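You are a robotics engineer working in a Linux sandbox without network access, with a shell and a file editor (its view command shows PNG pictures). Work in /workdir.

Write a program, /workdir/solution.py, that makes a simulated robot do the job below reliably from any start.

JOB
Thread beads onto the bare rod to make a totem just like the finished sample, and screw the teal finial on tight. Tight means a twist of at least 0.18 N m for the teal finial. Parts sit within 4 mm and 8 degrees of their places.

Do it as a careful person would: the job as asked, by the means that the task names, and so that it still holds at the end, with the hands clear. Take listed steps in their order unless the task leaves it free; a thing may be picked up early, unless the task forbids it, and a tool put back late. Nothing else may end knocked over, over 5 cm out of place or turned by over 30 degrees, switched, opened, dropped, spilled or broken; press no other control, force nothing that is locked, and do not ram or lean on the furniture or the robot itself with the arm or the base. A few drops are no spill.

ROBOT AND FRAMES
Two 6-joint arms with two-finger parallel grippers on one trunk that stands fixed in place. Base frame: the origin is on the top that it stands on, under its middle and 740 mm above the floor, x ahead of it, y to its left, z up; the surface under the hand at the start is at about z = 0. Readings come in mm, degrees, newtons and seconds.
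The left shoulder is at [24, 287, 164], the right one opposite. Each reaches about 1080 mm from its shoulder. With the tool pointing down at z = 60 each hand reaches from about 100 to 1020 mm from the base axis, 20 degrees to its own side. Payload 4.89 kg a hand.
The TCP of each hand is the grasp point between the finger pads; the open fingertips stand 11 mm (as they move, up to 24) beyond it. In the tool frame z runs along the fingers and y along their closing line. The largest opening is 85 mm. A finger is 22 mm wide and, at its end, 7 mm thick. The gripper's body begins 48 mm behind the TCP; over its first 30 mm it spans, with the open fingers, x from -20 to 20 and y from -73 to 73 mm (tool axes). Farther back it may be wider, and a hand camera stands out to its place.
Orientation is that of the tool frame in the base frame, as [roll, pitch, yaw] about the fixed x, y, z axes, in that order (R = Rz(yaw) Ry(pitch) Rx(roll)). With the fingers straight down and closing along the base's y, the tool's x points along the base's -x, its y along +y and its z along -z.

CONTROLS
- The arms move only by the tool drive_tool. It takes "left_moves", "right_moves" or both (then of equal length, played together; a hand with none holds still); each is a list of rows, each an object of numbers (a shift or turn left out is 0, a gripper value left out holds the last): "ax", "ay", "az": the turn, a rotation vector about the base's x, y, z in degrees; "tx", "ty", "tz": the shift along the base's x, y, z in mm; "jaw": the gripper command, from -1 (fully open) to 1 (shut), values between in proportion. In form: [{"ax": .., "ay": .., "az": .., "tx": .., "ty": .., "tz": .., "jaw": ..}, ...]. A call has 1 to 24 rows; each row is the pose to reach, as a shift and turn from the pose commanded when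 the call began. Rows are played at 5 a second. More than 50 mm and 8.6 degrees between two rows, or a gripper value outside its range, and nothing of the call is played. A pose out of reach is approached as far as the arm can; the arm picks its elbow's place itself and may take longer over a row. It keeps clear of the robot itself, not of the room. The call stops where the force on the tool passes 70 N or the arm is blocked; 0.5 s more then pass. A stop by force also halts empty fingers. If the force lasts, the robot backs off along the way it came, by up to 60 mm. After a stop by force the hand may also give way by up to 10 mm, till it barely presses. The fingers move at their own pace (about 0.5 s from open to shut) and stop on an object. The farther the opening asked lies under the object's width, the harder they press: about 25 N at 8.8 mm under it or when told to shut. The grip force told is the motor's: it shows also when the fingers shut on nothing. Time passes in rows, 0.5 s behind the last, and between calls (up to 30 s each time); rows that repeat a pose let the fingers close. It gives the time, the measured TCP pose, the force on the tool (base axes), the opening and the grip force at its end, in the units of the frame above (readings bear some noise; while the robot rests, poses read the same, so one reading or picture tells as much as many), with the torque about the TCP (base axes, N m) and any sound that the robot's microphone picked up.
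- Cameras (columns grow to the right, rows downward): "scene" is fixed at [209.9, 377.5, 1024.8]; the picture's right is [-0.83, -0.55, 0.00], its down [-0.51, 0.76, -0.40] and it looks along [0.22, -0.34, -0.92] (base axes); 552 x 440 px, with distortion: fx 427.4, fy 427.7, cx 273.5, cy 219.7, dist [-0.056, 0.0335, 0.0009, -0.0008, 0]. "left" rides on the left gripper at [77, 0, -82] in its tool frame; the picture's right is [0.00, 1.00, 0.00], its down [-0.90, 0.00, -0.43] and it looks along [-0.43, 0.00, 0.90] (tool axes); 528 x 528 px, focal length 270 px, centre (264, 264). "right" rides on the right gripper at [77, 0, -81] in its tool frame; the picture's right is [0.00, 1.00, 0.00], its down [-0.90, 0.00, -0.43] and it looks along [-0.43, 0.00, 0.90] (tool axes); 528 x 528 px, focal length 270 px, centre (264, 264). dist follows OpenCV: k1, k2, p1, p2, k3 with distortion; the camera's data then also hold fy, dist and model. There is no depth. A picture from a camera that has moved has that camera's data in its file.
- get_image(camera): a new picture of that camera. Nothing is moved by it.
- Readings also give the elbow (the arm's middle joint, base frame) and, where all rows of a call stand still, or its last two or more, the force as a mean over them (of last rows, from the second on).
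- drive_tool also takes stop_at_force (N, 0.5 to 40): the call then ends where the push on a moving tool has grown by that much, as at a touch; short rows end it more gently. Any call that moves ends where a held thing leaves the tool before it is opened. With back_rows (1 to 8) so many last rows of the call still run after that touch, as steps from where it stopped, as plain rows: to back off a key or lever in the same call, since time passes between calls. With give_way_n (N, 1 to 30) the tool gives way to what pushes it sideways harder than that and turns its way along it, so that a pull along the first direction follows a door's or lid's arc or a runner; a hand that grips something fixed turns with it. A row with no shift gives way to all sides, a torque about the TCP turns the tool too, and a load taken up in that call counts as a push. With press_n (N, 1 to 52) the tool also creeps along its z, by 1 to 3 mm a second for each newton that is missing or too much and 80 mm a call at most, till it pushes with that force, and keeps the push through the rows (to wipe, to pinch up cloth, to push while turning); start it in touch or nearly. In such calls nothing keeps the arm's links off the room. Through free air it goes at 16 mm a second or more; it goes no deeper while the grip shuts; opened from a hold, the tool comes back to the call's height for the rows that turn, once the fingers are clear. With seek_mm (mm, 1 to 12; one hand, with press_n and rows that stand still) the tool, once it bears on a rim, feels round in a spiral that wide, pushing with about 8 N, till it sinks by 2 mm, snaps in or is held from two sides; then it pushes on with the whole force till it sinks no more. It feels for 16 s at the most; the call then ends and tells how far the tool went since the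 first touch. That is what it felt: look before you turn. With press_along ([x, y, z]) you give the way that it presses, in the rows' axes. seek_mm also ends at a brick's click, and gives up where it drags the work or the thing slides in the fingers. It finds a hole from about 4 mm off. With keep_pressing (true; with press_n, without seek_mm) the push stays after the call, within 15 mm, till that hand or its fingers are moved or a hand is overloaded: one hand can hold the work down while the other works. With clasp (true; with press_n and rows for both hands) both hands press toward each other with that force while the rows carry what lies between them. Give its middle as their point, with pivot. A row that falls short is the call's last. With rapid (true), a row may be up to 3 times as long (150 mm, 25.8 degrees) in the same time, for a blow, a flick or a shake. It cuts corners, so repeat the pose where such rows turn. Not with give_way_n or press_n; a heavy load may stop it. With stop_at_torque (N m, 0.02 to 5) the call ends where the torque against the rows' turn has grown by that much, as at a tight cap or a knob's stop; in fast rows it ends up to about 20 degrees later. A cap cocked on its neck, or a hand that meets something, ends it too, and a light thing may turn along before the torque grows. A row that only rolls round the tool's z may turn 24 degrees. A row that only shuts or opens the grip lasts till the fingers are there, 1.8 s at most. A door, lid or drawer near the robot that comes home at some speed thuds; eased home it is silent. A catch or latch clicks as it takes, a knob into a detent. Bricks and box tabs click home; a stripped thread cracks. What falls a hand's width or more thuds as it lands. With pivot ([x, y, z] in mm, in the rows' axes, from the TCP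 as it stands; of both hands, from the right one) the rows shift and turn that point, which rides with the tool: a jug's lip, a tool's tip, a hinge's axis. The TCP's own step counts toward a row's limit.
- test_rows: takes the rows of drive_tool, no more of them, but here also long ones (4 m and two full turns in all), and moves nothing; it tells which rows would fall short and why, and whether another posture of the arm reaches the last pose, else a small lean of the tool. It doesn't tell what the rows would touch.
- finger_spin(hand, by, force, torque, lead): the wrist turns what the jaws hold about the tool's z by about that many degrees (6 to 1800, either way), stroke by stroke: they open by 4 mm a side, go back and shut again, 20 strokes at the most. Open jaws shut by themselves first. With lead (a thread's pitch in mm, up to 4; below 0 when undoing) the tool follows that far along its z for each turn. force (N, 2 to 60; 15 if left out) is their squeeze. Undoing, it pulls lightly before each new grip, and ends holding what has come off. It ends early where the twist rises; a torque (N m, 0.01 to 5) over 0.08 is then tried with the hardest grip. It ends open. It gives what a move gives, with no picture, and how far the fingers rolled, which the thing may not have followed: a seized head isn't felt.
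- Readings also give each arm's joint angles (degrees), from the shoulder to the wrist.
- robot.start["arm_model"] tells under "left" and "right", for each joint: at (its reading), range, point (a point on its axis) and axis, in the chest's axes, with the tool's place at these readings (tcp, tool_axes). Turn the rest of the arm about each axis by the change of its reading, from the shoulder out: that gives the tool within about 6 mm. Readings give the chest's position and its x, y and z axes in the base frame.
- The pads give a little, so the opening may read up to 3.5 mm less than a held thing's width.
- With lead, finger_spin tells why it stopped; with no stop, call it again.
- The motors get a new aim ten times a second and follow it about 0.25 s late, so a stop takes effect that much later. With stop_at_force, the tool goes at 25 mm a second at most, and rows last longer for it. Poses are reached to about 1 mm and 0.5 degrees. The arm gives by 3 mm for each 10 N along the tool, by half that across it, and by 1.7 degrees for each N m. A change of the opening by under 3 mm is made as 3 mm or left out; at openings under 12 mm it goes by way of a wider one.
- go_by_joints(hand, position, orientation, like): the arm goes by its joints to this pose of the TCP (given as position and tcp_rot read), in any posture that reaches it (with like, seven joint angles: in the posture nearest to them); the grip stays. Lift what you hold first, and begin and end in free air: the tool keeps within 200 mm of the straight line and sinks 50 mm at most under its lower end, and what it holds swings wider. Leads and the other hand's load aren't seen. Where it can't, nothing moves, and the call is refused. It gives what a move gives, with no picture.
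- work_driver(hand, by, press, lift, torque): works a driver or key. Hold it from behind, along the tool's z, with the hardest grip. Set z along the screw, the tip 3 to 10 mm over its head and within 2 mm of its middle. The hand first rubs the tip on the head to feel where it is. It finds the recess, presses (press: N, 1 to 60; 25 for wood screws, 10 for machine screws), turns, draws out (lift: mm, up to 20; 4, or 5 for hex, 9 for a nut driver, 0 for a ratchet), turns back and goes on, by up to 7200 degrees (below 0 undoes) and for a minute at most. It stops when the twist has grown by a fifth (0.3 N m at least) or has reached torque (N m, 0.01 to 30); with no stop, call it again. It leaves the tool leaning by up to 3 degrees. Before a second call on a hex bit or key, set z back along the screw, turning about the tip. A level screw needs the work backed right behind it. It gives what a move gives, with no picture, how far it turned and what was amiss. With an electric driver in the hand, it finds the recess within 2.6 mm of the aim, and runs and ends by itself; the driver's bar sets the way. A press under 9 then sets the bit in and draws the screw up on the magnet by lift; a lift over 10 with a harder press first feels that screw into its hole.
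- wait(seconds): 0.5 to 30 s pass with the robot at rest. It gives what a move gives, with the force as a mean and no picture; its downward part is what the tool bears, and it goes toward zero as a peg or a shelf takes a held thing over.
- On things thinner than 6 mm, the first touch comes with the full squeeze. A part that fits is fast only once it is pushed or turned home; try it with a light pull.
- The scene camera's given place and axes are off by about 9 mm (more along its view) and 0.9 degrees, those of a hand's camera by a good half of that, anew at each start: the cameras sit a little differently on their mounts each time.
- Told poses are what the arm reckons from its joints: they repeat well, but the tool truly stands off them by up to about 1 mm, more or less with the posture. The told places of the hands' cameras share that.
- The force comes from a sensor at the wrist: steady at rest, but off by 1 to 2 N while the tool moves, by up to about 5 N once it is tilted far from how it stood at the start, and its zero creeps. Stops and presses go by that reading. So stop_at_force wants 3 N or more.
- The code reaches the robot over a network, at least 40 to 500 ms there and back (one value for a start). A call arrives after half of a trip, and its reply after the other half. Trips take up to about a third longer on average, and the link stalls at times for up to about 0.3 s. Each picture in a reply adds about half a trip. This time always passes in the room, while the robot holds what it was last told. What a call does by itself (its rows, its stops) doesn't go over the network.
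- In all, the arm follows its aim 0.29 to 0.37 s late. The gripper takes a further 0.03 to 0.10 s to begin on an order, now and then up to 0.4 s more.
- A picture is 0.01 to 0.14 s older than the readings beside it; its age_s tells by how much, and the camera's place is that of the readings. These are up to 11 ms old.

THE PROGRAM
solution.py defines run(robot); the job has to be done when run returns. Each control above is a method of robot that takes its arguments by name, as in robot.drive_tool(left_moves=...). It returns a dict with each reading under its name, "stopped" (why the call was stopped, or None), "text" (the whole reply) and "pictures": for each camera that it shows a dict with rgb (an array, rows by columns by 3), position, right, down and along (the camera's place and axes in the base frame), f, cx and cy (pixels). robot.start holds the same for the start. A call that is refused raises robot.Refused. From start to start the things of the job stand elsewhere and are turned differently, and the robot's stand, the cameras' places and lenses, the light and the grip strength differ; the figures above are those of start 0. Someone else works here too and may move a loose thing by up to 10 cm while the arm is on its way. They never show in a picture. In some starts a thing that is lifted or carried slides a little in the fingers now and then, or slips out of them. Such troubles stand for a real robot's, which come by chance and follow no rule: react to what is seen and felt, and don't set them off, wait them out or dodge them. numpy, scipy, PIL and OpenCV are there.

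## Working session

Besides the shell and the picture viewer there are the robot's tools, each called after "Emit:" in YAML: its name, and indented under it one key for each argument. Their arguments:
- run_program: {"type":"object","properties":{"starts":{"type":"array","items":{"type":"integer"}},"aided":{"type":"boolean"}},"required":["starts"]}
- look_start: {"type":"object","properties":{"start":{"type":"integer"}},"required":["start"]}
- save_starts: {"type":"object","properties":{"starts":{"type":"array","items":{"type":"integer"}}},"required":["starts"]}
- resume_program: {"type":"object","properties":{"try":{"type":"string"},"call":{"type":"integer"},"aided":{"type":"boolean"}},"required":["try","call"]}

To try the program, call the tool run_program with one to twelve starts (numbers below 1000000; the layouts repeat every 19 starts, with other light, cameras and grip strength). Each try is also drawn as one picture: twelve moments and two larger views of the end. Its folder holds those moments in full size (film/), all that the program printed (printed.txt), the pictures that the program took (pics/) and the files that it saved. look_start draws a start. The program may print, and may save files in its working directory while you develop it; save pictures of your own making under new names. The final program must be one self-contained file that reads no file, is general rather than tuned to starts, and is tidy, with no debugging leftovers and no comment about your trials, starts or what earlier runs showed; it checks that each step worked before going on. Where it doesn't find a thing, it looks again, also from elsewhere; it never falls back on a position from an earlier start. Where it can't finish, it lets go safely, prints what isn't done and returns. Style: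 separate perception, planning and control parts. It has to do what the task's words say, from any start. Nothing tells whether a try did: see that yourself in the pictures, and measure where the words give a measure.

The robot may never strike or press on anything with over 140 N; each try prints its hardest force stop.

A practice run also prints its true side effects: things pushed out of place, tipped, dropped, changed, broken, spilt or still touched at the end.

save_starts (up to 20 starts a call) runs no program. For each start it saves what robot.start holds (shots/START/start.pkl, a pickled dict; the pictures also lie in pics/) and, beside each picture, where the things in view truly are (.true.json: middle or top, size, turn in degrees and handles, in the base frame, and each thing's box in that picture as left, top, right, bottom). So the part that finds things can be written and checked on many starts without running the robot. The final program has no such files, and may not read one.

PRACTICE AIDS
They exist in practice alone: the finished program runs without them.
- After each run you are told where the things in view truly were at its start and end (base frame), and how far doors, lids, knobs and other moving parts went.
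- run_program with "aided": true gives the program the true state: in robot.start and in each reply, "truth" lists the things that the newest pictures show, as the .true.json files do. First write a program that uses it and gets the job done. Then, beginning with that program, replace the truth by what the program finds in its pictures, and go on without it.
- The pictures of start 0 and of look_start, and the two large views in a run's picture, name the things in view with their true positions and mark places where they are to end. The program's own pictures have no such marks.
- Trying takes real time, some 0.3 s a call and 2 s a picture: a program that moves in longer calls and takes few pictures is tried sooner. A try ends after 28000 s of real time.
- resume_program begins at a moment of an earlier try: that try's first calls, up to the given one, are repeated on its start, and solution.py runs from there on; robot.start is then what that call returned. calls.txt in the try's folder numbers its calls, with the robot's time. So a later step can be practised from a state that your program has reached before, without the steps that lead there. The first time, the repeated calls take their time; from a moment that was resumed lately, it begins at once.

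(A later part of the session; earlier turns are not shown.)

```bash
cd /workdir && wc -l src/*.py && cat src/a_base.py src/c_plan.py
```

```text
  256 src/a_base.py
  533 src/b_perception.py
  469 src/c_plan.py
  131 src/d_hands.py
  428 src/e_job.py
 1817 total
"""Thread beads onto the bare rod to copy the sample totem, then screw the finial on tight.

Lengths are in mm, angles in degrees and forces in N; places are in the robot's base frame.
The file has four parts: the kit and shared geometry, perception, planning and control.
"""
import heapq
import itertools
from collections import Counter
from contextlib import contextmanager, suppress
from dataclasses import dataclass, field, replace

import cv2
import numpy as np
from scipy.ndimage import binary_fill_holes, distance_transform_edt, median_filter
from scipy.optimize import least_squares, linear_sum_assignment
from scipy.spatial.distance import cdist
from scipy.spatial.transform import Rotation

# =====================================================================================
# The kit and shared geometry
# =====================================================================================

UP = np.array([0.0, 0.0, 1.0])
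SIDES = ("left", "right")


@dataclass(frozen=True)
class Shape:
    """A turned part: its outline as (radius, height) corners, and the height to grip it at.

    A part that is held crosswise is let go at the lying tilt; from there a cone settles onto its base.
    """
    name: str
    outline: tuple
    grip_height: float
    reversible: bool = True
    lying_tilt: float = 90.0

    @property
    def radius(self):
        return max(r for r, _ in self.outline)

    @property
    def height(self):
        return self.outline[-1][1]


DISC = Shape("disc", ((14.0, 0), (26.9, 0.8), (28.2, 3.3), (28.2, 11.7), (26.9, 14.2), (14.0, 15)), 7.5)
RING = Shape("ring", ((17.3, 0), (19.8, 2.4), (19.8, 11.6), (17.3, 14)), 7.0)
DRUM = Shape("drum", ((13.4, 0), (15.2, 1.7), (15.2, 22.3), (13.4, 24)), 12.0)
BALL = Shape("ball", ((13.0, 0), (18.1, 3.5), (19.6, 8.6), (19.6, 19.4), (18.1, 24.5), (13.0, 28)), 14.0)
CONE = Shape("cone", ((21.7, 0), (24.8, 2.4), (24.8, 10.5), (12.0, 24)), 5.5, False, 62.0)
FINIAL = Shape("finial", ((12.4, 0), (16.0, 5.9), (16.0, 20.8), (12.6, 30.4), (1.1, 47)), 15.5, False, 106.0)
FOOT = Shape("foot", ((58.0, 0), (60.0, 2.0), (60.0, 14.0), (26.0, 32)), 0.0, False)
BEAD_SHAPES = (DISC, RING, DRUM, BALL, CONE)
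ROD_RADIUS = 3.9
ROD_HEIGHT = 286.0
THREAD_PITCH = 1.25
THREAD_LENGTH = 7.5
BOARD_SIZE = np.array([320.0, 740.0, 12.0])
FINIAL_COLOUR = "teal"
FULL_OPENING = 85.0
PAD_HALF_WIDTH = 11.0
LENS = np.array([77.0, 0.0, -82.0])


def unit(v):
    return v / np.linalg.norm(v, axis=-1, keepdims=True)


def turn(rotation_vector):
    """The matrix (or matrices) of a rotation vector in degrees."""
    return Rotation.from_rotvec(rotation_vector, degrees=True).as_matrix()


def turn_between(start, end):
    """The rotation vector that takes one frame to another."""
    return Rotation.from_matrix(end @ np.swapaxes(start, -1, -2)).as_rotvec(degrees=True)


def angle_between(a, b):
    return np.degrees(np.arccos(np.clip(np.sum(unit(a) * unit(b), axis=-1), -1, 1)))


def shortest_turn(a, b):
    """The smallest rotation that takes direction a to direction b."""
    return Rotation.align_vectors([b], [a])[0].as_matrix()


def cross_axes(axis):
    """Two directions square to an axis; the first points as far down as it can."""
    first = axis * axis[2] - UP
    first = unit(first) if np.linalg.norm(first) > 1e-3 else np.array([1.0, 0.0, 0.0])
    first = unit(first - axis * (first @ axis))
    return first, np.cross(axis, first)


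def heading(degrees):
    """The level direction (or directions) at an angle from the base's x."""
    angle = np.radians(degrees)
    return np.stack([np.cos(angle), np.sin(angle), np.zeros_like(angle)], axis=-1)


def grid(*values):
    return np.array(list(itertools.product(*values)), dtype=float)


def fingertip(opening):
    """How far the fingertips stand beyond the TCP; the fingers swing on 57 mm links."""
    return np.sqrt(57.15 ** 2 - (opening / 2 - 5.0) ** 2) - 32.1


def hand_outline(opening):
    """Points on the hand in the tool frame, each with the distance it has to keep."""
    tip, half = fingertip(opening), opening / 2
    rim = heading(np.arange(0, 360, 30)) * 38 - 99 * UP
    mirrored = [
        (grid((-11, 0, 11), (half, half + 7), (tip,)), 0.6),
        (grid((-11, 0, 11), (half, half + 13), (tip - 7, tip - 18, tip - 32)), 1.5),
        (grid((-15, 0, 15), (half + 14, half + 32), (tip - 44,)), 3.0),
        (grid((-20, 20), (half + 12,), (tip - 52,)), 3.0),
        (grid((-14, 14), (half / 2 + 52,), (tip / 2 - 56,)), 4.0),
        (grid((-20, 20), (48, 71), (-70, -98)), 4.0),
        (grid((-20, 0, 20), (8, 26), (-48,)), 3.0),
    ]
    groups = mirrored + [(points * [1, -1, 1], keep) for points, keep in mirrored] + [
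        (grid((-54,), (-17, -8, 0, 8, 17), (-81, -118)), 4.0),
        (np.array([(x, y, z) for x, z in ((89, -82), (99, -103), (65, -94)) for y in (-14, 0, 14)]), 4.0),
        (rim, 4.0),
        (grid((0,), (0,), np.arange(-125, -276, -25)), 48.0),
    ]
    return (np.concatenate([points for points, _ in groups]),
            np.concatenate([np.full(len(points), keep) for points, keep in groups]))


@dataclass(frozen=True, eq=False)
class Pose:
    """A place and a frame, whose columns are its axes."""
    place: np.ndarray
    frame: np.ndarray

    def shifted(self, shift):
        return Pose(self.place + shift, self.frame)


@dataclass(eq=False)
class Part:
    """A bead, the finial or a foot; its axis runs from its underside to its top."""
    colour: str
    shape: Shape
    centre: np.ndarray
    axis: np.ndarray

    @property
    def kind(self):
        return self.colour, self.shape

    @property
    def name(self):
        return f"{self.colour} {self.shape.name}"

    @property
    def tilt(self):
        return float(angle_between(self.axis, UP))

    @property
    def bottom(self):
        return self.surface()[:, 2].min()

    def at_height(self, height):
        return self.centre + self.axis * (height - self.shape.height / 2)

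    def circle(self, radius, height, count):
        first, second = cross_axes(self.axis)
        ring = heading(np.arange(count) * 360.0 / count)
        return self.at_height(height) + radius * (ring[:, :1] * first + ring[:, 1:2] * second)

    def surface(self, count=48):
        return np.concatenate([self.circle(r, h, count) for r, h in self.shape.outline])

    def relative_to(self, pose):
        return replace(self, centre=(self.centre - pose.place) @ pose.frame, axis=self.axis @ pose.frame)

    def carried_by(self, pose):
        return replace(self, centre=pose.place + pose.frame @ self.centre, axis=pose.frame @ self.axis)


def standing(colour, shape, place, level):
    """A part that stands upright on a surface at the given level."""
    return Part(colour, shape, np.array([place[0], place[1], level + shape.height / 2]), UP)


@dataclass
class Board:
    centre: np.ndarray
    yaw: float

    def beyond_edges(self, points):
        """How far points lie outside the two pairs of edges, seen from above."""
        axes = heading(np.array([self.yaw, self.yaw + 90.0]))[:, :2]
        return np.abs((points[..., :2] - self.centre) @ axes.T) - BOARD_SIZE[:2] / 2

    def level(self, points):
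        """The height of what lies under points: the board or the table."""
        return np.where(self.beyond_edges(points).max(axis=-1) < 0, BOARD_SIZE[2], 0.0)

    def distance(self, points):
        """The signed distance from points to the board and the table."""
        edges = self.beyond_edges(points)
        x, y, z = edges[..., 0], edges[..., 1], points[..., 2] - BOARD_SIZE[2]
        outside = np.sqrt(np.maximum(x, 0) ** 2 + np.maximum(y, 0) ** 2 + np.maximum(z, 0) ** 2)
        return np.minimum(outside + np.minimum(np.maximum(np.maximum(x, y), z), 0), points[..., 2])


@dataclass
class Heaps:
    """Soft clutter on the table, as a map of how far each cell lies inside it."""
    corner: np.ndarray
    step: float
    depth: np.ndarray

    def distance(self, points):
        """About how far points are from the heaps, taken as steep mounds."""
        cells = np.clip(np.rint((points[..., :2] - self.corner) / self.step), 0, np.subtract(self.depth.shape, 1))
        inside, z = self.depth[cells[..., 0].astype(int), cells[..., 1].astype(int)], points[..., 2]
        return np.maximum(np.maximum(-inside, (z - 20 - 1.5 * inside) / 1.8), z - 135)


@dataclass
class Scene:
    """What is known of the table."""
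    board: Board = None
    foot: Part = None
    sample: Part = None
    heaps: Heaps = None
    loose: list = field(default_factory=list)
    stack: list = field(default_factory=list)

    @property
    def rod_tip(self):
        return self.foot.at_height(ROD_HEIGHT)

    @property
    def stack_top(self):
        return self.foot.at_height(FOOT.height + sum(shape.height for _, shape in self.stack))

    def threaded(self):
        """The beads on the rod, as parts."""
        levels = self.foot.at_height(FOOT.height)[2] + np.cumsum([0] + [s.height for _, s in self.stack])
        return [standing(*kind, self.foot.centre, level) for kind, level in zip(self.stack, levels)]


class Trouble(Exception):
    """A step did not work; the message says what was seen or felt."""


# =====================================================================================
# Planning: kinematics, clearance, grasps and routes
# =====================================================================================

GRIP_SLACK = 13.0
HOVER = 60.0
ABOVE_ROD = 7.0
BACK_OFF = 65.0
TALLEST = 365.0
THREADING_LEANS = (39, 44, 48, -52, -57)
STANDING_LEANS = (25, 0, 12, 39, 44, 48, -20, -40, -52, -57, -61)
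CROSSWISE_LEANS = (90, 78, 105, 118, -78, -90, -105, -120)
# Where the left hand looks at the table from, as x, y, heading and lean; the right hand mirrors it.
SURVEY = ((400, 400, 0, -12), (440, 380, 80, -15), (480, 200, 20, -30), (400, 30, 0, -12),
          (330, 130, -20, -28), (370, 230, -85, -12), (360, 220, 0, 12))
SURVEY_SHIFTS = ((0, 0, 0, 0), (-25, 30, 15, 0), (25, -20, -12, -5))
SURVEY_HEIGHT = 430.0


def tool_frames(axis, forward, lean):
    """Tool frames that come down on an axis, leaning toward forward with the camera underneath."""
    angle = np.radians(np.asarray(lean, dtype=float))[..., None]
    z = -axis * np.cos(angle) + forward * np.sin(angle)
    x = -forward * np.cos(angle) - axis * np.sin(angle)
    return np.stack([x, np.cross(z, x), z], axis=-1)


def segment_distance(points, start, end):
    """Distances from n sets of points to n line segments."""
    along = (end - start)[:, None]
    offset = points - start[:, None]
    share = np.clip(np.sum(offset * along, axis=-1) / np.sum(along * along, axis=-1), 0, 1)
    return np.linalg.norm(offset - share[..., None] * along, axis=-1)


def cylinder_distance(points, cylinders):
    """The signed distance from points to the nearest of the cylinders (start, end, radius)."""
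    flat = points.reshape(-1, 3).astype(np.float32)
    nearest = np.full(len(flat), 1e3, dtype=np.float32)
    for start, end, radius in cylinders:
        near = np.flatnonzero(flat[:, 2] < max(start[2], end[2]) + radius + 110)
        offset = flat[near] - np.float32((start + end) / 2)
        along = offset @ np.float32(unit(end - start))
        side = np.sqrt(np.maximum(np.einsum("ij,ij->i", offset, offset) - along ** 2, 0)) - radius
        cap = np.abs(along) - np.float32(np.linalg.norm(end - start) / 2)
        distance = np.hypot(np.maximum(side, 0), np.maximum(cap, 0)) + np.minimum(np.maximum(side, cap), 0)
        nearest[near] = np.minimum(nearest[near], distance)
    return nearest.reshape(points.shape[:-1])


def cylinder_round(part, margin):
    return part.at_height(0), part.at_height(part.shape.height), part.shape.radius + margin


class NoRoute(Trouble):
    """No clear way to a pose was found."""


class Arm:
    """Closed-form kinematics of one six-joint arm in its elbow-up posture."""
    UPPER, FORE, WRIST, TOOL = 425.0, 392.0, 100.0, 242.0
    UPPER_OFFSET, FORE_OFFSET, WRIST_OFFSET = 138.0, 7.0, 134.0
    MOVING = [0, 1, 3, 4, 5, 6]

    def __init__(self, model, chest):
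        self.base = np.array(model["point"][0]) + chest
        self.mirror = np.sign(model["axis"][0][2])
        self.limits = np.array(model["range"])[self.MOVING] + [6.0, -6.0]
        self.limits[4] = 24.0, 156.0

    def skeleton(self, joints):
        """The arm's joint centres, its TCP and its tool frame, for n sets of joint angles."""
        q = np.radians(joints).T[..., None]
        out = heading(self.mirror * joints[:, 0])
        inward = self.mirror * np.cross(UP, out)

        def raised(angle):
            return out * np.sin(angle) + UP * np.cos(angle)

        shoulder = self.base + self.UPPER_OFFSET * inward
        upper_end = shoulder + self.UPPER * raised(q[1])
        elbow = upper_end - (self.UPPER_OFFSET - self.FORE_OFFSET) * inward
        fore_end = elbow + self.FORE * raised(q[1] + q[2])
        bend = fore_end + (self.WRIST_OFFSET - self.FORE_OFFSET) * inward
        link = raised(np.pi / 2 + q[1] + q[2] - q[3])
        wrist = bend + self.WRIST * link
        z = raised(np.pi + q[1] + q[2] - q[3]) * np.sin(q[4]) + inward * np.cos(q[4])
        x = -link * np.cos(q[5]) - self.mirror * np.cross(z, link) * np.sin(q[5])
        return dict(shoulder=shoulder, upper_end=upper_end, elbow=elbow, fore_end=fore_end, bend=bend,
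                    wrist=wrist, tcp=wrist + self.TOOL * z, frame=np.stack([x, np.cross(z, x), z], axis=-1))

    def pose(self, joints):
        bones = self.skeleton(joints[None])
        return Pose(bones["tcp"][0], bones["frame"][0])

    def solve(self, places, frames):
        """Joint angles for n poses, and which of them lie well within reach."""
        x, z = frames[..., 0], frames[..., 2]
        wrist = places - self.TOOL * z - self.base
        offset = self.WRIST_OFFSET / np.hypot(wrist[:, 0], wrist[:, 1])
        bearing = np.degrees(np.arctan2(wrist[:, 1], wrist[:, 0]) - self.mirror * np.arcsin(np.minimum(offset, 1)))
        out = heading(bearing)
        left = np.cross(UP, out)
        link = unit(np.cross(z, left) + 1e-9)
        reach = wrist - self.WRIST * link
        radial, rise = np.sum(reach * out, axis=1), reach[:, 2]
        bent = (radial ** 2 + rise ** 2 - self.UPPER ** 2 - self.FORE ** 2) / (2 * self.UPPER * self.FORE)
        elbow = np.arccos(np.clip(bent, -1, 1))
        lift = np.arctan2(radial, rise) - np.arctan2(self.FORE * np.sin(elbow), self.UPPER + self.FORE * np.cos(elbow))
        pitch = np.pi / 2 + lift + elbow - np.arctan2(np.sum(link * out, axis=1), link[:, 2])
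        swing = np.arccos(np.clip(self.mirror * np.sum(z * left, axis=1), -1, 1))
        roll = self.mirror * np.arctan2(np.sum(np.cross(x, link) * z, axis=1), -np.sum(link * x, axis=1))
        joints = np.column_stack([self.mirror * bearing, np.degrees([lift, elbow, pitch, swing, roll]).T])
< truncated lines 377-481 >
..."""For n poses, each visited at the given shifts: its joints and its least room (or -inf)."""
        arm, count = self.arms[side], len(places)
        room, first = np.full(count, np.inf), None
        for shift in shifts:
            joints, reached = arm.solve(places + shift, frames)
            first = joints if first is None else first
            room[~reached | (np.abs(joints[:, 5] - first[:, 5]) > 90)] = -np.inf
            alive = np.flatnonzero(room >= 0)
            if len(alive):
                ground, things = self.clearance(side, joints[alive], opening, without=without)
                room[alive] = np.minimum(room[alive], np.where((ground >= 0) & (things >= 0), things, -np.inf))
        return first, room

    def strain(self, side, joints):
        """A cost for long joint travel and for awkward postures."""
        travel = np.abs(joints - self.joints[side]) @ [1.0, 1.0, 0.5, 0.4, 0.6, 0.5]
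        awkward = (np.maximum(np.abs(joints[:, 4] - 90) - 35, 0) + np.maximum(joints[:, 2] - 135, 0)
                   + np.maximum(60 - joints[:, 2], 0) + 0.3 * np.maximum(np.abs(joints[:, 5]) - 140, 0)
                   + 0.7 * np.maximum(joints[:, 0] - 35, 0))
        return travel / 110 + awkward / 6

    # ---- routes

    def leg(self, side, start, end, step):
        """Joint angles from start to end, spaced so that the hand moves about one step each time."""
        probe = self.arms[side].skeleton(np.linspace(start, end, 9))
        length = np.linalg.norm(np.diff(probe["tcp"], axis=0), axis=1).max() * 8
        angle = np.linalg.norm(turn_between(probe["frame"][:-1], probe["frame"][1:]), axis=1).max() * 8
        return np.linspace(start, end, int(np.ceil(max(length / step, angle / (step * 0.175), 1))) + 1)

    def route(self, side, goal, opening, held=None, without=None):
        """The corners, as joint angles, of a clear route from where the arm is to a pose."""
        arm, start = self.arms[side], self.joints[side]
        end = arm.solve(goal.place[None], goal.frame[None])[0][0]

        def room(joints):
            return np.minimum(*self.clearance(side, joints, opening, held, without))

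        def is_clear(a, b):
            steps = self.leg(side, nodes[a], nodes[b], 12.0)
            gained = np.arange(len(steps)) * 3.0 - 1
            needed = np.minimum(np.minimum(spare[a] + gained, spare[b] + gained[::-1]), self.TRAVEL_MARGIN)
            return all(np.all(room(steps[some]) >= needed[some]) for some in (np.s_[len(steps) // 8::5], np.s_[:]))

        nodes = np.concatenate([[start, end], self.stopovers(side, start), self.stopovers(side, end),
                                self.hubs(side, start, end)])
        spare = room(nodes)
        usable = np.flatnonzero((spare > self.TRAVEL_MARGIN) | (np.arange(len(nodes)) < 2))
        nodes, spare = nodes[usable], spare[usable]
        lengths = self.travel(side, nodes)
        queue, came_from = [(0.0, lengths[0, 1], 0, 1)], {0: None}
        queue += [(lengths[0, b] + 1.5 * lengths[b, 1], lengths[0, b], 0, b) for b in range(2, len(nodes))]
        heapq.heapify(queue)
        checks = 0
        while queue and 1 not in came_from and checks < self.MOST_CHECKS:
            _, cost, a, b = heapq.heappop(queue)
            if b in came_from:
                continue
            checks += 1
            if is_clear(a, b):
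                came_from[b] = a
                for c in set(range(len(nodes))) - set(came_from):
                    onward = cost + lengths[b, c]
                    heapq.heappush(queue, (0.0 if c == 1 else onward + 1.5 * lengths[c, 1], onward, b, c))
        if 1 not in came_from:
            raise NoRoute(f"no clear route for the {side} hand")
        corners = [1]
        while corners[-1] != 0:
            corners.append(came_from[corners[-1]])
        return nodes[corners[::-1]]

    def stopovers(self, side, joints):
        """Joint angles for poses above and behind a given one."""
        arm = self.arms[side]
        pose = arm.pose(joints)
        back = -pose.frame[:, 2] * [1, 1, 0]
        back = unit(back) if np.linalg.norm(back) > 0.2 else unit((arm.base - pose.place) * [1, 1, 0])
        rises = [rise for rise in (40, 110, 220, 330, 420) if pose.place[2] + rise < 520]
        shifts = [60 * back, 120 * back + 30 * UP] + [rise * UP + away * back for rise in rises for away in (0, 80)]
        places = pose.place + np.array(shifts)
        found, reached = arm.solve(places, np.broadcast_to(pose.frame, (len(places), 3, 3)))
        return found[reached]

    def hubs(self, side, start, end):
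        """Scattered postures with the hand high up and pointing roughly down."""
        low, high = np.minimum(start, end), np.maximum(start, end)
        joints = self.random.uniform([low[0] - 15, -40, 45, 0, min(low[4], 70), low[5] - 10],
                                     [high[0] + 15, 30, 125, 0, max(high[4], 110), high[5] + 10], (600, 6))
        joints[:, 3] = joints[:, 1] + joints[:, 2] + self.random.uniform(-45, 45, len(joints))
        limits = self.arms[side].limits
        joints = np.clip(joints, limits[:, 0], limits[:, 1])
        height = self.arms[side].skeleton(joints)["tcp"][:, 2]
        return joints[(height > 330) & (height < 560)][:120]

    def travel(self, side, joints):
        """For all pairs of postures, a measure of the way between them."""
        bones = self.arms[side].skeleton(joints)
        shift = np.linalg.norm(bones["tcp"][:, None] - bones["tcp"], axis=-1)
        return 60 + np.hypot(shift, np.linalg.norm((joints[:, None] - joints) * [4, 4, 3, 3, 4, 4], axis=-1))

    # ---- places to look from

    def survey_poses(self, side, number):
        """Poses that together see the whole table; they differ from one survey to the next."""
        outward = -self.arms[side].mirror
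        stations = np.add(SURVEY, SURVEY_SHIFTS[number % len(SURVEY_SHIFTS)])
        return [Pose(np.array([x, outward * y, SURVEY_HEIGHT]), tool_frames(UP, heading(outward * yaw), lean))
                for x, y, yaw, lean in stations.astype(float)]

    def viewpoints(self, target, distance, slant, unlike=()):
        """Hands and poses, best first, whose camera sees a point at a slant from the vertical."""
        yaws, scales, steeper = grid(np.arange(-180, 180, 10), (0.8, 1.0, 1.3), (0, 10, 20, 32)).T
        sight = tool_frames(UP, heading(yaws), slant - steeper)[..., 2]
        frames = tool_frames(UP, heading(yaws), slant - steeper - 18)
        eyes = target - sight * (distance * scales)[:, None]
        places = eyes - frames @ LENS
        line = target + (eyes - target)[:, None] * np.linspace(0.2, 1, 30)[:, None]
        blockers = [cylinder for cylinder in self.things() if cylinder_distance(target[None], [cylinder])[0] > 8]
        hidden = np.maximum(25 - cylinder_distance(line, blockers).min(axis=1), 0)
        cost = 8 * np.abs(scales - 1) + steeper / 3 + hidden / 3
        for direction in unlike:
            cost += np.maximum(35 - angle_between(sight, direction), 0) / 5
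        found = []
        for side in SIDES:
            joints, reached = self.arms[side].solve(places, frames)
            rows = np.flatnonzero(reached)
            room = np.minimum(*self.clearance(side, joints[rows], FULL_OPENING))
            total = cost[rows] + self.strain(side, joints[rows])
            found += [(total[i], side, Pose(places[row], frames[row]))
                      for i, row in enumerate(rows) if room[i] > self.TRAVEL_MARGIN + 6]
        return [choice[1:] for choice in sorted(found, key=lambda choice: choice[0])[:8]]

    # ---- grasps

    def threading_grasps(self, part):
        """Grasps, best first, in which a part can go straight onto the rod."""
        return self.grasps_for(part, (0,) if part.shape is FINIAL else THREADING_LEANS, self.seatings)

    def shifting_grasps(self, part):
        """Grasps, best first, in which a part can be stood upright on a free spot, or else laid down there."""
        for leans in (STANDING_LEANS, CROSSWISE_LEANS):
            yield from self.grasps_for(part, leans, self.set_downs)

    def grasps_for(self, part, leans, deliveries):
        verdicts = {}
        for grasp in self.grasps(part, leans):
            hold = grasp.side, *np.round(grasp.held.axis, 1), *np.round(grasp.held.centre / 2)
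            if hold not in verdicts:
                verdicts[hold] = any(deliveries(grasp.side, grasp.held, part))
            if verdicts[hold]:
                yield grasp

    def grasps(self, part, leans):
        """Clear grasps of a loose part at the given leans from its axis; the first lean is preferred."""
        found = []
        for sign in (1, -1) if part.shape.reversible else (1,):
            facing = replace(part, axis=sign * part.axis)
            first, second = cross_axes(facing.axis)
            around, lean = grid(np.arange(0, 360, 10), leans).T
            forward = heading(around)[:, :1] * first + heading(around)[:, 1:2] * second
            frames = tool_frames(facing.axis, forward, lean)
            usable = (frames[:, 2, 2] < -0.42) & (np.abs(frames[:, 2, 1]) < (0.55 if part.tilt < 45 else 0.2))
            if usable.any():
                found += self.placed_grasps(part, facing, frames[usable], np.abs(lean[usable] - leans[0]) / 12)
        return sorted(found, key=lambda grasp: -grasp.merit)

    def placed_grasps(self, part, facing, frames, cost):
        """Sets the pads as far over the part as the ground and its underside allow."""
        width = 2 * part.shape.radius
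        tip = fingertip(width)
        across, depth, raised = grid(np.arange(-8, 8.1, 1), np.arange(2.5, 11, 0.5), (0, 3.5)).T
        offsets = np.column_stack([across, np.zeros_like(across), tip - depth])
        flanks = np.outer((-1, 1), (width / 2, width / 2 + 7 + GRIP_SLACK / 4)).ravel()
        corners = grid((-PAD_HALF_WIDTH, 0, PAD_HALF_WIDTH), flanks, (tip,))
        places = facing.at_height(part.shape.grip_height + raised[:, None]) - offsets @ frames.transpose(0, 2, 1)
        tips = places[:, :, None] + (corners @ frames.transpose(0, 2, 1))[:, None]
        free = ((self.scene.board.distance(tips).min(axis=-1) > 1.3)
                & (((tips - facing.at_height(0)) @ facing.axis).min(axis=-1) > 1.2))
        cover = np.minimum(PAD_HALF_WIDTH - np.abs(across), depth) - 3 * raised
        best = np.argmax(np.where(free, cover + 0.05 * (depth - np.abs(across)), -np.inf), axis=1)
        rows = np.flatnonzero(free[np.arange(len(frames)), best])
        places, frames = places[rows, best[rows]], frames[rows]
        worth = np.minimum(cover[best[rows]], 7) - cost[rows] - 6 * np.abs(frames[:, 2, 1])
        for pose in self.tried:
            alike = np.sum(frames * pose.frame, axis=(1, 2)) > 2.8
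            worth -= 8 * (alike & (np.linalg.norm(places - pose.place, axis=1) < 20))
        found = []
        for side, slack in itertools.product(SIDES, (GRIP_SLACK, GRIP_SLACK / 2)):
            if len(rows) == 0 or (slack < GRIP_SLACK and sum(grasp.side == side for grasp in found) > 5):
                continue
            rises = np.outer((0, 12, 28, HOVER), UP)
            joints, room = self.sweep(side, places, frames, rises, width + slack, without=part)
            merit = worth + np.minimum(room, 14) / 2.5 - self.strain(side, joints) - 4 * (slack < GRIP_SLACK)
            for i in np.flatnonzero(room >= 0):
                pose = Pose(places[i], frames[i])
                found.append(Grasp(side, pose, facing.relative_to(pose), width + slack, merit[i]))
        return found

    # ---- places to bring a held part to

    def deliveries(self, side, held, tilt, support, rises, without):
        """Clear tool poses, best first, that rest a held part on a point, at a tilt from upright."""
        lean = np.degrees(np.arctan2(-held.axis[0], -held.axis[2]))
        frames = tool_frames(UP, heading(np.arange(-180.0, 180.0, 10.0)), lean - np.sign(lean) * tilt)
        resting = held.carried_by(Pose(np.zeros(3), frames[0]))
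        places = support + (resting.centre[2] - resting.bottom) * UP - frames @ held.centre
        width = 2 * held.shape.radius
        away = -frames[:, :, 2]
        _, room = self.sweep(side, places, frames, [BACK_OFF * away * share for share in (0, 0.3, 0.6, 1)],
                             width + GRIP_SLACK, without)
        alive = np.flatnonzero(room >= 0)
        if len(alive) == 0:
            return []
        places, frames = places[alive], frames[alive]
        joints, room = self.sweep(side, places, frames, np.outer(rises[::-1], UP), width, without)
        low_joints = self.arms[side].solve(places, frames)[0]
        spare = self.clearance(side, self.arms[side].solve(places + 14 * UP, frames)[0], width, without=without)[1]
        merit = np.minimum(spare, 6) - (self.strain(side, joints) + self.strain(side, low_joints))
        return [Pose(places[i], frames[i]) for i in np.argsort(-merit) if room[i] >= 0]

    def seatings(self, side, held, without=None):
        """Tool poses with a held bead down on the stack, reached along the rod from over its tip."""
        seat = self.scene.stack_top
        travel = self.scene.rod_tip[2] + ABOVE_ROD + 15 - seat[2]
        rises = np.linspace(0, travel, int(travel // 22) + 2)
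        return self.deliveries(side, held, 0.0, seat, rises, without)

    def set_downs(self, side, held, without=None):
        """Tool poses with a held part standing on a free spot; if held crosswise, lying so that it can be stood up."""
        tilt = held.shape.lying_tilt if angle_between(held.axis, -UP) > 70 else 0.0
        for spot in self.free_spots(self.arms[side].pose(self.joints[side]).place * [1, 1, 0], without):
            poses = self.deliveries(side, held, tilt, spot, np.array([0, 25, HOVER]), without)
            handy = (pose for pose in poses if not tilt or len(self.grasps(held.carried_by(pose), STANDING_LEANS)) > 3)
            yield from itertools.islice(handy, 2)

    def free_spots(self, near, without):
        """Roomy places on the board, best first."""
        board = self.scene.board
        local = grid(np.arange(-120, 121, 20), np.arange(-330, 331, 20), (0,))
        spots = local @ turn(board.yaw * UP).T + np.append(board.centre, BOARD_SIZE[2])
        room = np.minimum(cylinder_distance(spots + 5 * UP, self.things(without)), self.scene.heaps.distance(spots))
        tall = [np.linalg.norm(spots - foot.centre, axis=1) for foot in (self.scene.foot, self.scene.sample)]
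        cramped = [np.linalg.norm((spots - arm.base)[:, :2], axis=1) for arm in self.arms.values()]
        merit = (np.minimum(room, 90) + 0.3 * np.minimum(np.minimum(*tall), 220)
                 + 0.3 * np.minimum(np.minimum(*cramped), 380) - 0.08 * np.linalg.norm(spots - near, axis=1))
        chosen = []
        for i in np.argsort(-merit):
            if room[i] > 40 and all(np.linalg.norm(spots[i] - spot) > 70 for spot in chosen):
                chosen.append(spots[i])
        return chosen[:5]
```

```bash
cd /workdir && cat src/e_job.py
```

```text
class Job:
    """The steps of the job; each checks its result and raises Trouble if that is not right."""
    TRIES = 6
    TIGHT = 0.18
    TWIST_PER_GRIP = 0.011  # what the pads surely pass on before they slip, in N m for each newton
    TIGHTENING_HEIGHTS = (33.0, 33.0, 37.5)  # of the TCP over the stack; the pads' tips pass on the most

    def __init__(self, robot):
        self.robot = robot
        self.failures = Trouble, robot.Refused
        self.hands = Hands(robot)
        self.scene = Scene()
        self.planner = Planner(robot.start, self.scene, self.hands.joints)
        self.calibrations = {}
        self.finds = []
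        self.pattern = ()
        self.surveys = 0
        self.working = None
        self.finial_travel = 0.0
        self.finial_tight = False

    def do(self):
        self.get_ready()
        self.persist(self.read_sample)
        for kind in self.pattern[:-1]:
            self.persist(self.thread_bead, kind)
        self.persist(self.screw_on_finial)
        self.check_totem()
        self.park()

    def persist(self, step, *arguments):
        """Repeats a step that fails, each time with empty hands and after a new look at the table."""
        for attempt in range(self.TRIES):
            try:
                if attempt or not self.surveys:
                    self.clear_hands()
                    self.survey()
                return step(*arguments)
            except self.failures as trouble:
                print(f"Trouble: {trouble}.")
        raise Trouble("a step failed again and again")

    def undone(self):
        if not self.pattern:
            return "the sample was not read, and no bead is threaded"
        beads = [f"{colour} {shape.name}" for colour, shape in self.pattern[len(self.scene.stack):-1]]
        if beads:
            return f"the finial is not on, and these beads are not threaded: {', '.join(beads)}"
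        return "the totem was not confirmed to match the sample" if self.finial_tight else "the finial is not tight"

    def give_up(self):
        """Empties and parks the hands; a part that finds no free spot is set down under its parked hand."""
        for step in (self.clear_hands, self.park):
            with suppress(*self.failures):
                step()
        for side, held in self.hands.held.items():
            if held is not None:
                with suppress(*self.failures):
                    self.lower(side, 0.0)
                    self.release(side, held.shape)

    # ---- moving about

    def get_ready(self):
        for side in SIDES:
            self.hands.shift(side, (SURVEY_HEIGHT + 20 - self.hands.aim[side].place[2]) * UP)
        for side in SIDES:
            self.working = side
            self.park()
            self.planner.resting = dict(self.hands.joints)

    def go(self, side, goal, opening=None):
        """Takes a hand to a pose by a clear route, with the other one parked."""
        held, arm = self.hands.held[side], self.planner.arms[side]
        opening = self.hands.opening[side] if opening is None else opening
        corners = self.planner.route(side, goal, opening if held is None else 2 * held.shape.radius, held)
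        if self.working != side:
            self.park()
        self.working, self.hands.opening[side] = side, opening
        poses = []
        for start, end in zip(corners, corners[1:]):
            poses += [arm.pose(joints) for joints in (*self.planner.leg(side, start, end, 42.0)[1:], end)]
        self.hands.play(side, poses[:-2] + [goal] * 3)

    def go_to_first(self, choices, what):
        """Goes to the first (side, pose, opening, ...) that has a route, and gives that choice."""
        for choice in itertools.islice(choices, 8):
            try:
                self.go(*choice[:3])
                return choice
            except NoRoute:
                continue
        raise NoRoute(f"no clear way to {what}")

    def park(self):
        if self.working is not None:
            self.go(self.working, self.planner.rest_pose(self.working))
            self.working = None

    def clear_hands(self):
        for side in SIDES:
            if self.hands.held[side] is not None:
                self.put_down(side)

    # ---- looking

    def snap(self, side):
        view = View(self.robot.get_image(camera=side)["pictures"][side], self.hands.pose(side), self.hands.gap(side))
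        return view.correct(self.calibrations[side]) if side in self.calibrations else view

    def look_at(self, target, distance, slant, earlier=()):
        """A view of a point, from another direction than any earlier views of it."""
        unlike = [target - view.eye for view in earlier]
        viewpoints = self.planner.viewpoints(target, distance, slant, unlike)
        choices = [(side, pose, FULL_OPENING) for side, pose in viewpoints]
        return self.snap(self.go_to_first(choices, "a place to look from")[0])

    def survey(self):
        """Looks over the whole table with both hands and finds everything on it."""
        self.surveys += 1
        views, scene = [], self.scene
        for side in sorted(SIDES, key=lambda side: side != self.working):
            own = []
            for pose in self.planner.survey_poses(side, self.surveys - 1):
                with suppress(NoRoute):
                    self.go(side, pose, FULL_OPENING)
                    own.append(self.snap(side))
            if side not in self.calibrations:
                self.calibrations[side] = calibrate(own)
            views += [view.correct(self.calibrations[side]) for view in own]
        scene.board = find_board(views)
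        scene.foot = find_foot(views, BOARD_SIZE[2], lambda points: scene.board.level(points) > 0)
        scene.sample = find_foot(views, BLOCK_HEIGHT,
                                 lambda points: np.linalg.norm(points - scene.foot.centre, axis=-1) > 130)
        scene.heaps, self.finds = find_loose_things(views, scene)
        scene.loose = name_parts(self.finds, self.pattern[len(scene.stack):])

    def readings_of(self, foot, earlier):
        """The likely readings of a totem from three heights; the views are added to the earlier ones."""
        views = [self.look_at(foot.at_height(height), 235.0, 84.0, earlier[i::3])
                 for i, height in enumerate((75, 160, 250))]
        earlier += views
        readings = read_totem(views, foot)
        return [kinds for score, kinds in readings if score > readings[0][0] - 4]

    def read_sample(self):
        """Takes as the pattern a reading of the sample for which all parts lie on the table."""
        views = []
        for _ in range(2):
            for kinds in self.readings_of(self.scene.sample, views):
                parts = name_parts(self.finds, kinds)
                if kinds and kinds[-1][1] is FINIAL and not Counter(kinds) - Counter(part.kind for part in parts):
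                    self.pattern, self.scene.loose = kinds, parts
                    print("The sample, from the bottom up:", ", ".join(f"{c} {shape.name}" for c, shape in kinds))
                    return
        raise Trouble("the parts that were found do not make up the sample")

    def is_on_stack(self, kind, side=None):
        """Whether a part sits on top of the stack: as the given hand sees it, else from up to two other places."""
        expected, views = standing(*kind, self.scene.foot.centre, self.scene.stack_top[2]), []
        for attempt in range(3 if side else 2):
            views.append(self.snap(side) if side and not attempt else self.look_at(expected.centre, 170.0, 55.0, views))
            seen = seen_again(expected, views[-1])
            if seen is not None and np.linalg.norm(seen.centre - expected.centre) < 4.5:
                return True
        return False

    def check_totem(self):
        views = []
        if not any(self.pattern in self.readings_of(self.scene.foot, views) for _ in range(3)):
            raise Trouble("the totem does not look like the sample")

    # ---- picking up and putting down

    def lying_about(self, kind):
        return next((part for part in self.scene.loose if part.kind == kind), None)

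    def fetch(self, kind):
        """Gets a part into a hand, held so that it can go onto the rod, and tells which hand."""
        for _ in range(4):
            part = self.lying_about(kind)
            if part is None:
                raise Trouble(f"the {kind[0]} {kind[1].name} is not to be seen")
            with suppress(NoRoute):
                return self.pick(part, self.planner.threading_grasps(part))
            self.make_way(part)
        raise Trouble(f"the {part.name} cannot be gripped for the rod")

    def make_way(self, part):
        """Moves a part to a free spot or, if it is hemmed in, a neighbour that the totem needs too."""
        movable = [other for other in self.scene.loose
                   if other.kind in self.pattern and np.linalg.norm(other.centre - part.centre) < 110]
        for other in sorted(movable, key=lambda other: np.linalg.norm(other.centre - part.centre)):
            try:
                side = self.pick(other, self.planner.shifting_grasps(other))
            except NoRoute:
                continue
            return self.put_down(side)
        raise Trouble(f"there is no room to grip the {part.name}")

    def pick(self, part, grasps):
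        """Grips a part and lifts it; tells with which hand."""
        side = self.grip(part, grasps)
        self.hands.shift(side, 12 * UP, step=6)
        self.hands.shift(side, (HOVER - 12) * UP, step=25)
        return side

    def grip(self, part, grasps):
        """Grips a part by the first of the grasps that can be reached; tells with which hand."""
        hands = self.hands
        choices = ((grasp.side, grasp.pose.shifted(HOVER * UP), grasp.opening, grasp) for grasp in grasps)
        side, hover, _, grasp = self.go_to_first(choices, f"the {part.name}")
        self.planner.tried.append(grasp.pose)
        seen = seen_again(part, self.snap(side))
        if seen is None or np.linalg.norm(seen.centre - part.centre) > 4.5:
            raise Trouble(f"the {part.name} is not where it was seen")
        swing = shortest_turn(part.axis, seen.axis)
        pose = Pose(seen.centre + swing @ (grasp.pose.place - part.centre), swing @ grasp.pose.frame)
        hands.line(side, pose.shifted(32 * UP))
        touched = hands.line(side, pose, step=4, settle=1, stop_at_force=6)
        blocked = touched and hands.aim[side].place[2] > pose.place[2] + 3
        if not blocked:
            hands.set_opening(side, 0)
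        if blocked or not hands.holds(side, part.shape):
            gap = hands.gap(side)
            hands.set_opening(side, grasp.opening)
            hands.line(side, hover, step=15)
            raise Trouble(f"the fingers met something on the way to the {part.name}" if blocked
                          else f"the fingers shut to {gap:.0f} mm at the {part.name}")
        hands.held[side] = grasp.held.carried_by(pose).relative_to(hands.pose(side))
        hands.held[side].centre[1] = 0.0
        self.scene.loose.remove(part)
        return side

    def has_slid(self, side):
        """Looks at a held part, and takes its new place in the fingers if that has clearly changed."""
        held = self.hands.held[side]
        seen, agreement = fit_held(held, self.snap(side))
        seen.centre[1] = 0.0
        slid = np.linalg.norm(seen.centre - held.centre) > 2.5 or angle_between(seen.axis, held.axis) > 7
        if slid and agreement > (0.85 if held.shape is FINIAL else 0.72):
            self.hands.held[side] = seen
            return True
        return False

    def carry(self, side, deliveries, rise, what):
        """Brings a held part to some height over the best of its delivery poses."""
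        for _ in range(4):
            choices = ((side, pose.shifted(rise * UP), 0.0) for pose in deliveries(side, self.hands.held[side]))
            self.go_to_first(choices, what)
            if not self.has_slid(side):
                break

    def lower(self, side, level):
        """Lowers a held part until it bears on something; gives how far over a level that is, or None."""
        hands = self.hands
        for above, step, force in ((6.0, 10.0, 8.0), (-7.0, 1.0, 4.0)):
            way = hands.load(side).bottom - level - above
            if way > 0 and hands.shift(side, -way * UP, step=step, settle=1, stop_at_force=force):
                return hands.load(side).bottom - level
        return None

    def release(self, side, shape):
        self.hands.set_opening(side, 2 * shape.radius + GRIP_SLACK)
        self.hands.shift(side, -BACK_OFF * self.hands.aim[side].frame[:, 2], step=16, settle=2)

    def put_down(self, side):
        """Sets the held part down on a free spot."""
        self.carry(side, self.planner.set_downs, HOVER, "a free spot")
        height = self.lower(side, BOARD_SIZE[2])
        if height is None or height > 9:
            self.hands.shift(side, HOVER * UP, step=15)
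            raise Trouble("the board was not felt at its height")
        part = come_to_rest(self.hands.load(side), self.scene.board)
        self.release(side, part.shape)
        seen = seen_again(part, self.snap(side))
        self.scene.loose.append(seen or part)
        if seen is None:
            raise Trouble(f"the {part.name} is not where it was put")

    # ---- at the rod

    def carry_to_rod(self, side):
        self.carry(side, self.planner.seatings, self.scene.rod_tip[2] + ABOVE_ROD - self.scene.stack_top[2], "the rod")

    @contextmanager
    def working_on_rod(self, side):
        """If a step on the rod fails, takes the hand off it: up with the part if that comes, else without."""
        hands = self.hands
        over, shape = hands.aim[side], hands.held[side].shape
        try:
            yield
        except Trouble:
            rise, taken_off = over.place[2] + 10 - hands.aim[side].place[2], False
            with suppress(Slipped):
                taken_off = hands.held[side] is not None and not hands.shift(side, rise * UP, step=2, stop_at_force=10)
            if not taken_off:
                self.release(side, shape)
            raise

    def find_hole(self, side):
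        """Lowers a held part over the rod's tip, feeling for the hole if the tip is in the way."""
        hands = self.hands

        def sunk():
            return self.scene.rod_tip[2] - hands.load(side).at_height(0)[2]

        if hands.shift(side, (sunk() - 5.5) * UP, step=1.2, settle=2, stop_at_force=4):
            hands.press_down(side, 8)
        if sunk() < 3.5:
            hands.press_down(side, 8, seek_mm=5)
        if sunk() < 3.5:
            raise Trouble(f"the hole of the {hands.held[side].name} did not find the rod")

    def thread_bead(self, kind):
        """Threads a bead, unless it is gone from the table and is seen on the stack already."""
        if self.lying_about(kind) is not None or not self.is_on_stack(kind):
            side = self.fetch(kind)
            self.carry_to_rod(side)
            with self.working_on_rod(side):
                self.find_hole(side)
                self.seat_bead(side)
            self.release(side, kind[1])
            if not self.is_on_stack(kind, side):
                raise Trouble(f"the {kind[0]} {kind[1].name} is not seen on the stack")
        self.scene.stack.append(kind)

    def seat_bead(self, side):
        """Slides a bead down the rod until the stack bears it."""
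        for _ in range(4):
            height = self.lower(side, self.scene.stack_top[2])
            if height is not None and height < 3.5:
                return
            if not self.has_slid(side):
                if height is None:
                    raise Trouble("the stack was not felt at its height")
                self.hands.press_down(side, 10, give_way_n=2)
        raise Trouble("a bead sticks on the rod")

    # ---- the finial

    def screw_on_finial(self):
        side = self.start_finial() if self.lying_about(self.pattern[-1]) else self.regain_finial()
        try:
            self.spin_down(side)
            twist = self.tighten(side)
        finally:
            self.scene.foot.centre[:2] = self.hands.pose(side).place[:2]
            self.release(side, FINIAL)
        self.scene.stack.append(self.pattern[-1])
        self.finial_tight = twist > 1.15 * self.TIGHT
        print(f"The finial took a twist of {twist:.2f} N m.")

    def start_finial(self):
        """Sets the finial onto the start of its thread, and tells which hand holds it there."""
        side = self.fetch(self.pattern[-1])
        self.carry_to_rod(side)
        held = self.hands.held[side]
        if np.hypot(*held.at_height(0)[:2]) > 3 or angle_between(held.axis, -UP) > 4:
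            raise Trouble("the finial sits askew in the fingers")
        with self.working_on_rod(side):
            self.find_hole(side)
            if self.lower(side, self.scene.stack_top[2] + THREAD_LENGTH) is None:
                raise Trouble("the finial did not meet the thread")
        self.finial_travel = 0.0
        return side

    def regain_finial(self):
        """Looks on the rod for a finial that is not on the table, grips it there and tells with which hand."""
        level = self.scene.stack_top[2] + max(THREAD_LENGTH - self.finial_travel, 0)
        finial = standing(*self.pattern[-1], self.scene.foot.centre, level)
        self.scene.loose.append(finial)
        side = self.grip(finial, self.planner.threading_grasps(finial))
        self.lower(side, level)
        return side

    def spin_down(self, side):
        """Runs the finial down its thread until it bears on the top bead; if it binds early, starts it anew."""
        for _ in range(10):
            stiff, turned = self.hands.spin(side, 720, force=20, torque=1.2 * self.TIGHT, lead=THREAD_PITCH)
            self.finial_travel += turned / 360 * THREAD_PITCH
            if stiff and self.finial_travel > 0.6 * THREAD_LENGTH:
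                return
            if self.finial_travel > 1.3 * THREAD_LENGTH:
                break
            if stiff:
                self.hands.spin(side, -180 - 360 * self.finial_travel / THREAD_PITCH, force=30, lead=-THREAD_PITCH)
                self.hands.press_down(side, 4)
                self.finial_travel = 0.0
        self.finial_travel = 0.0
        raise Trouble("the finial did not run down its thread")

    def tighten(self, side):
        """Turns the finial on in small steps until it is hard on its seat; gives the greatest twist that it held.

        If the pads slip before that, each new grip begins with a brisk turn, in which they pass on more twist.
        """
        hands, best = self.hands, 0.0
        for attempt, height in enumerate(self.TIGHTENING_HEIGHTS):
            hands.set_opening(side, 2 * FINIAL.radius + GRIP_SLACK)
            unwound = self.planner.arms[side].pose(hands.joints[side] * [1, 1, 1, 1, 1, 0])
            hands.shift(side, (self.scene.stack_top[2] + height - hands.aim[side].place[2]) * UP)
            hands.swivel(side, turn_between(hands.aim[side].frame, unwound.frame)[2] + 90)
            zero = np.mean([hands.twist(side), hands.twist(side)])
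            hands.squeeze(side, 30.0)
            goal = max(self.TWIST_PER_GRIP * hands.grip(side), 1.4 * self.TIGHT)
            if attempt:
                hands.swivel(side, -115.0, rapid=True)
            for _ in range(12 if attempt else 24):
                hands.swivel(side, -5.0)
                best = max(best, abs(hands.twist(side) - zero))
                if best > goal:
                    return best
                if hands.pose(side).place[2] > hands.aim[side].place[2] + 3.8:
                    break
        return best


def run(robot):
    job = Job(robot)
    try:
        job.do()
    except job.failures as trouble:
        print(f"Stopped: {trouble}.")
        job.give_up()
        print(f"Not done: {job.undone()}.")
    else:
        print("The totem matches the sample." if job.finial_tight else f"Not done: {job.undone()}.")
```

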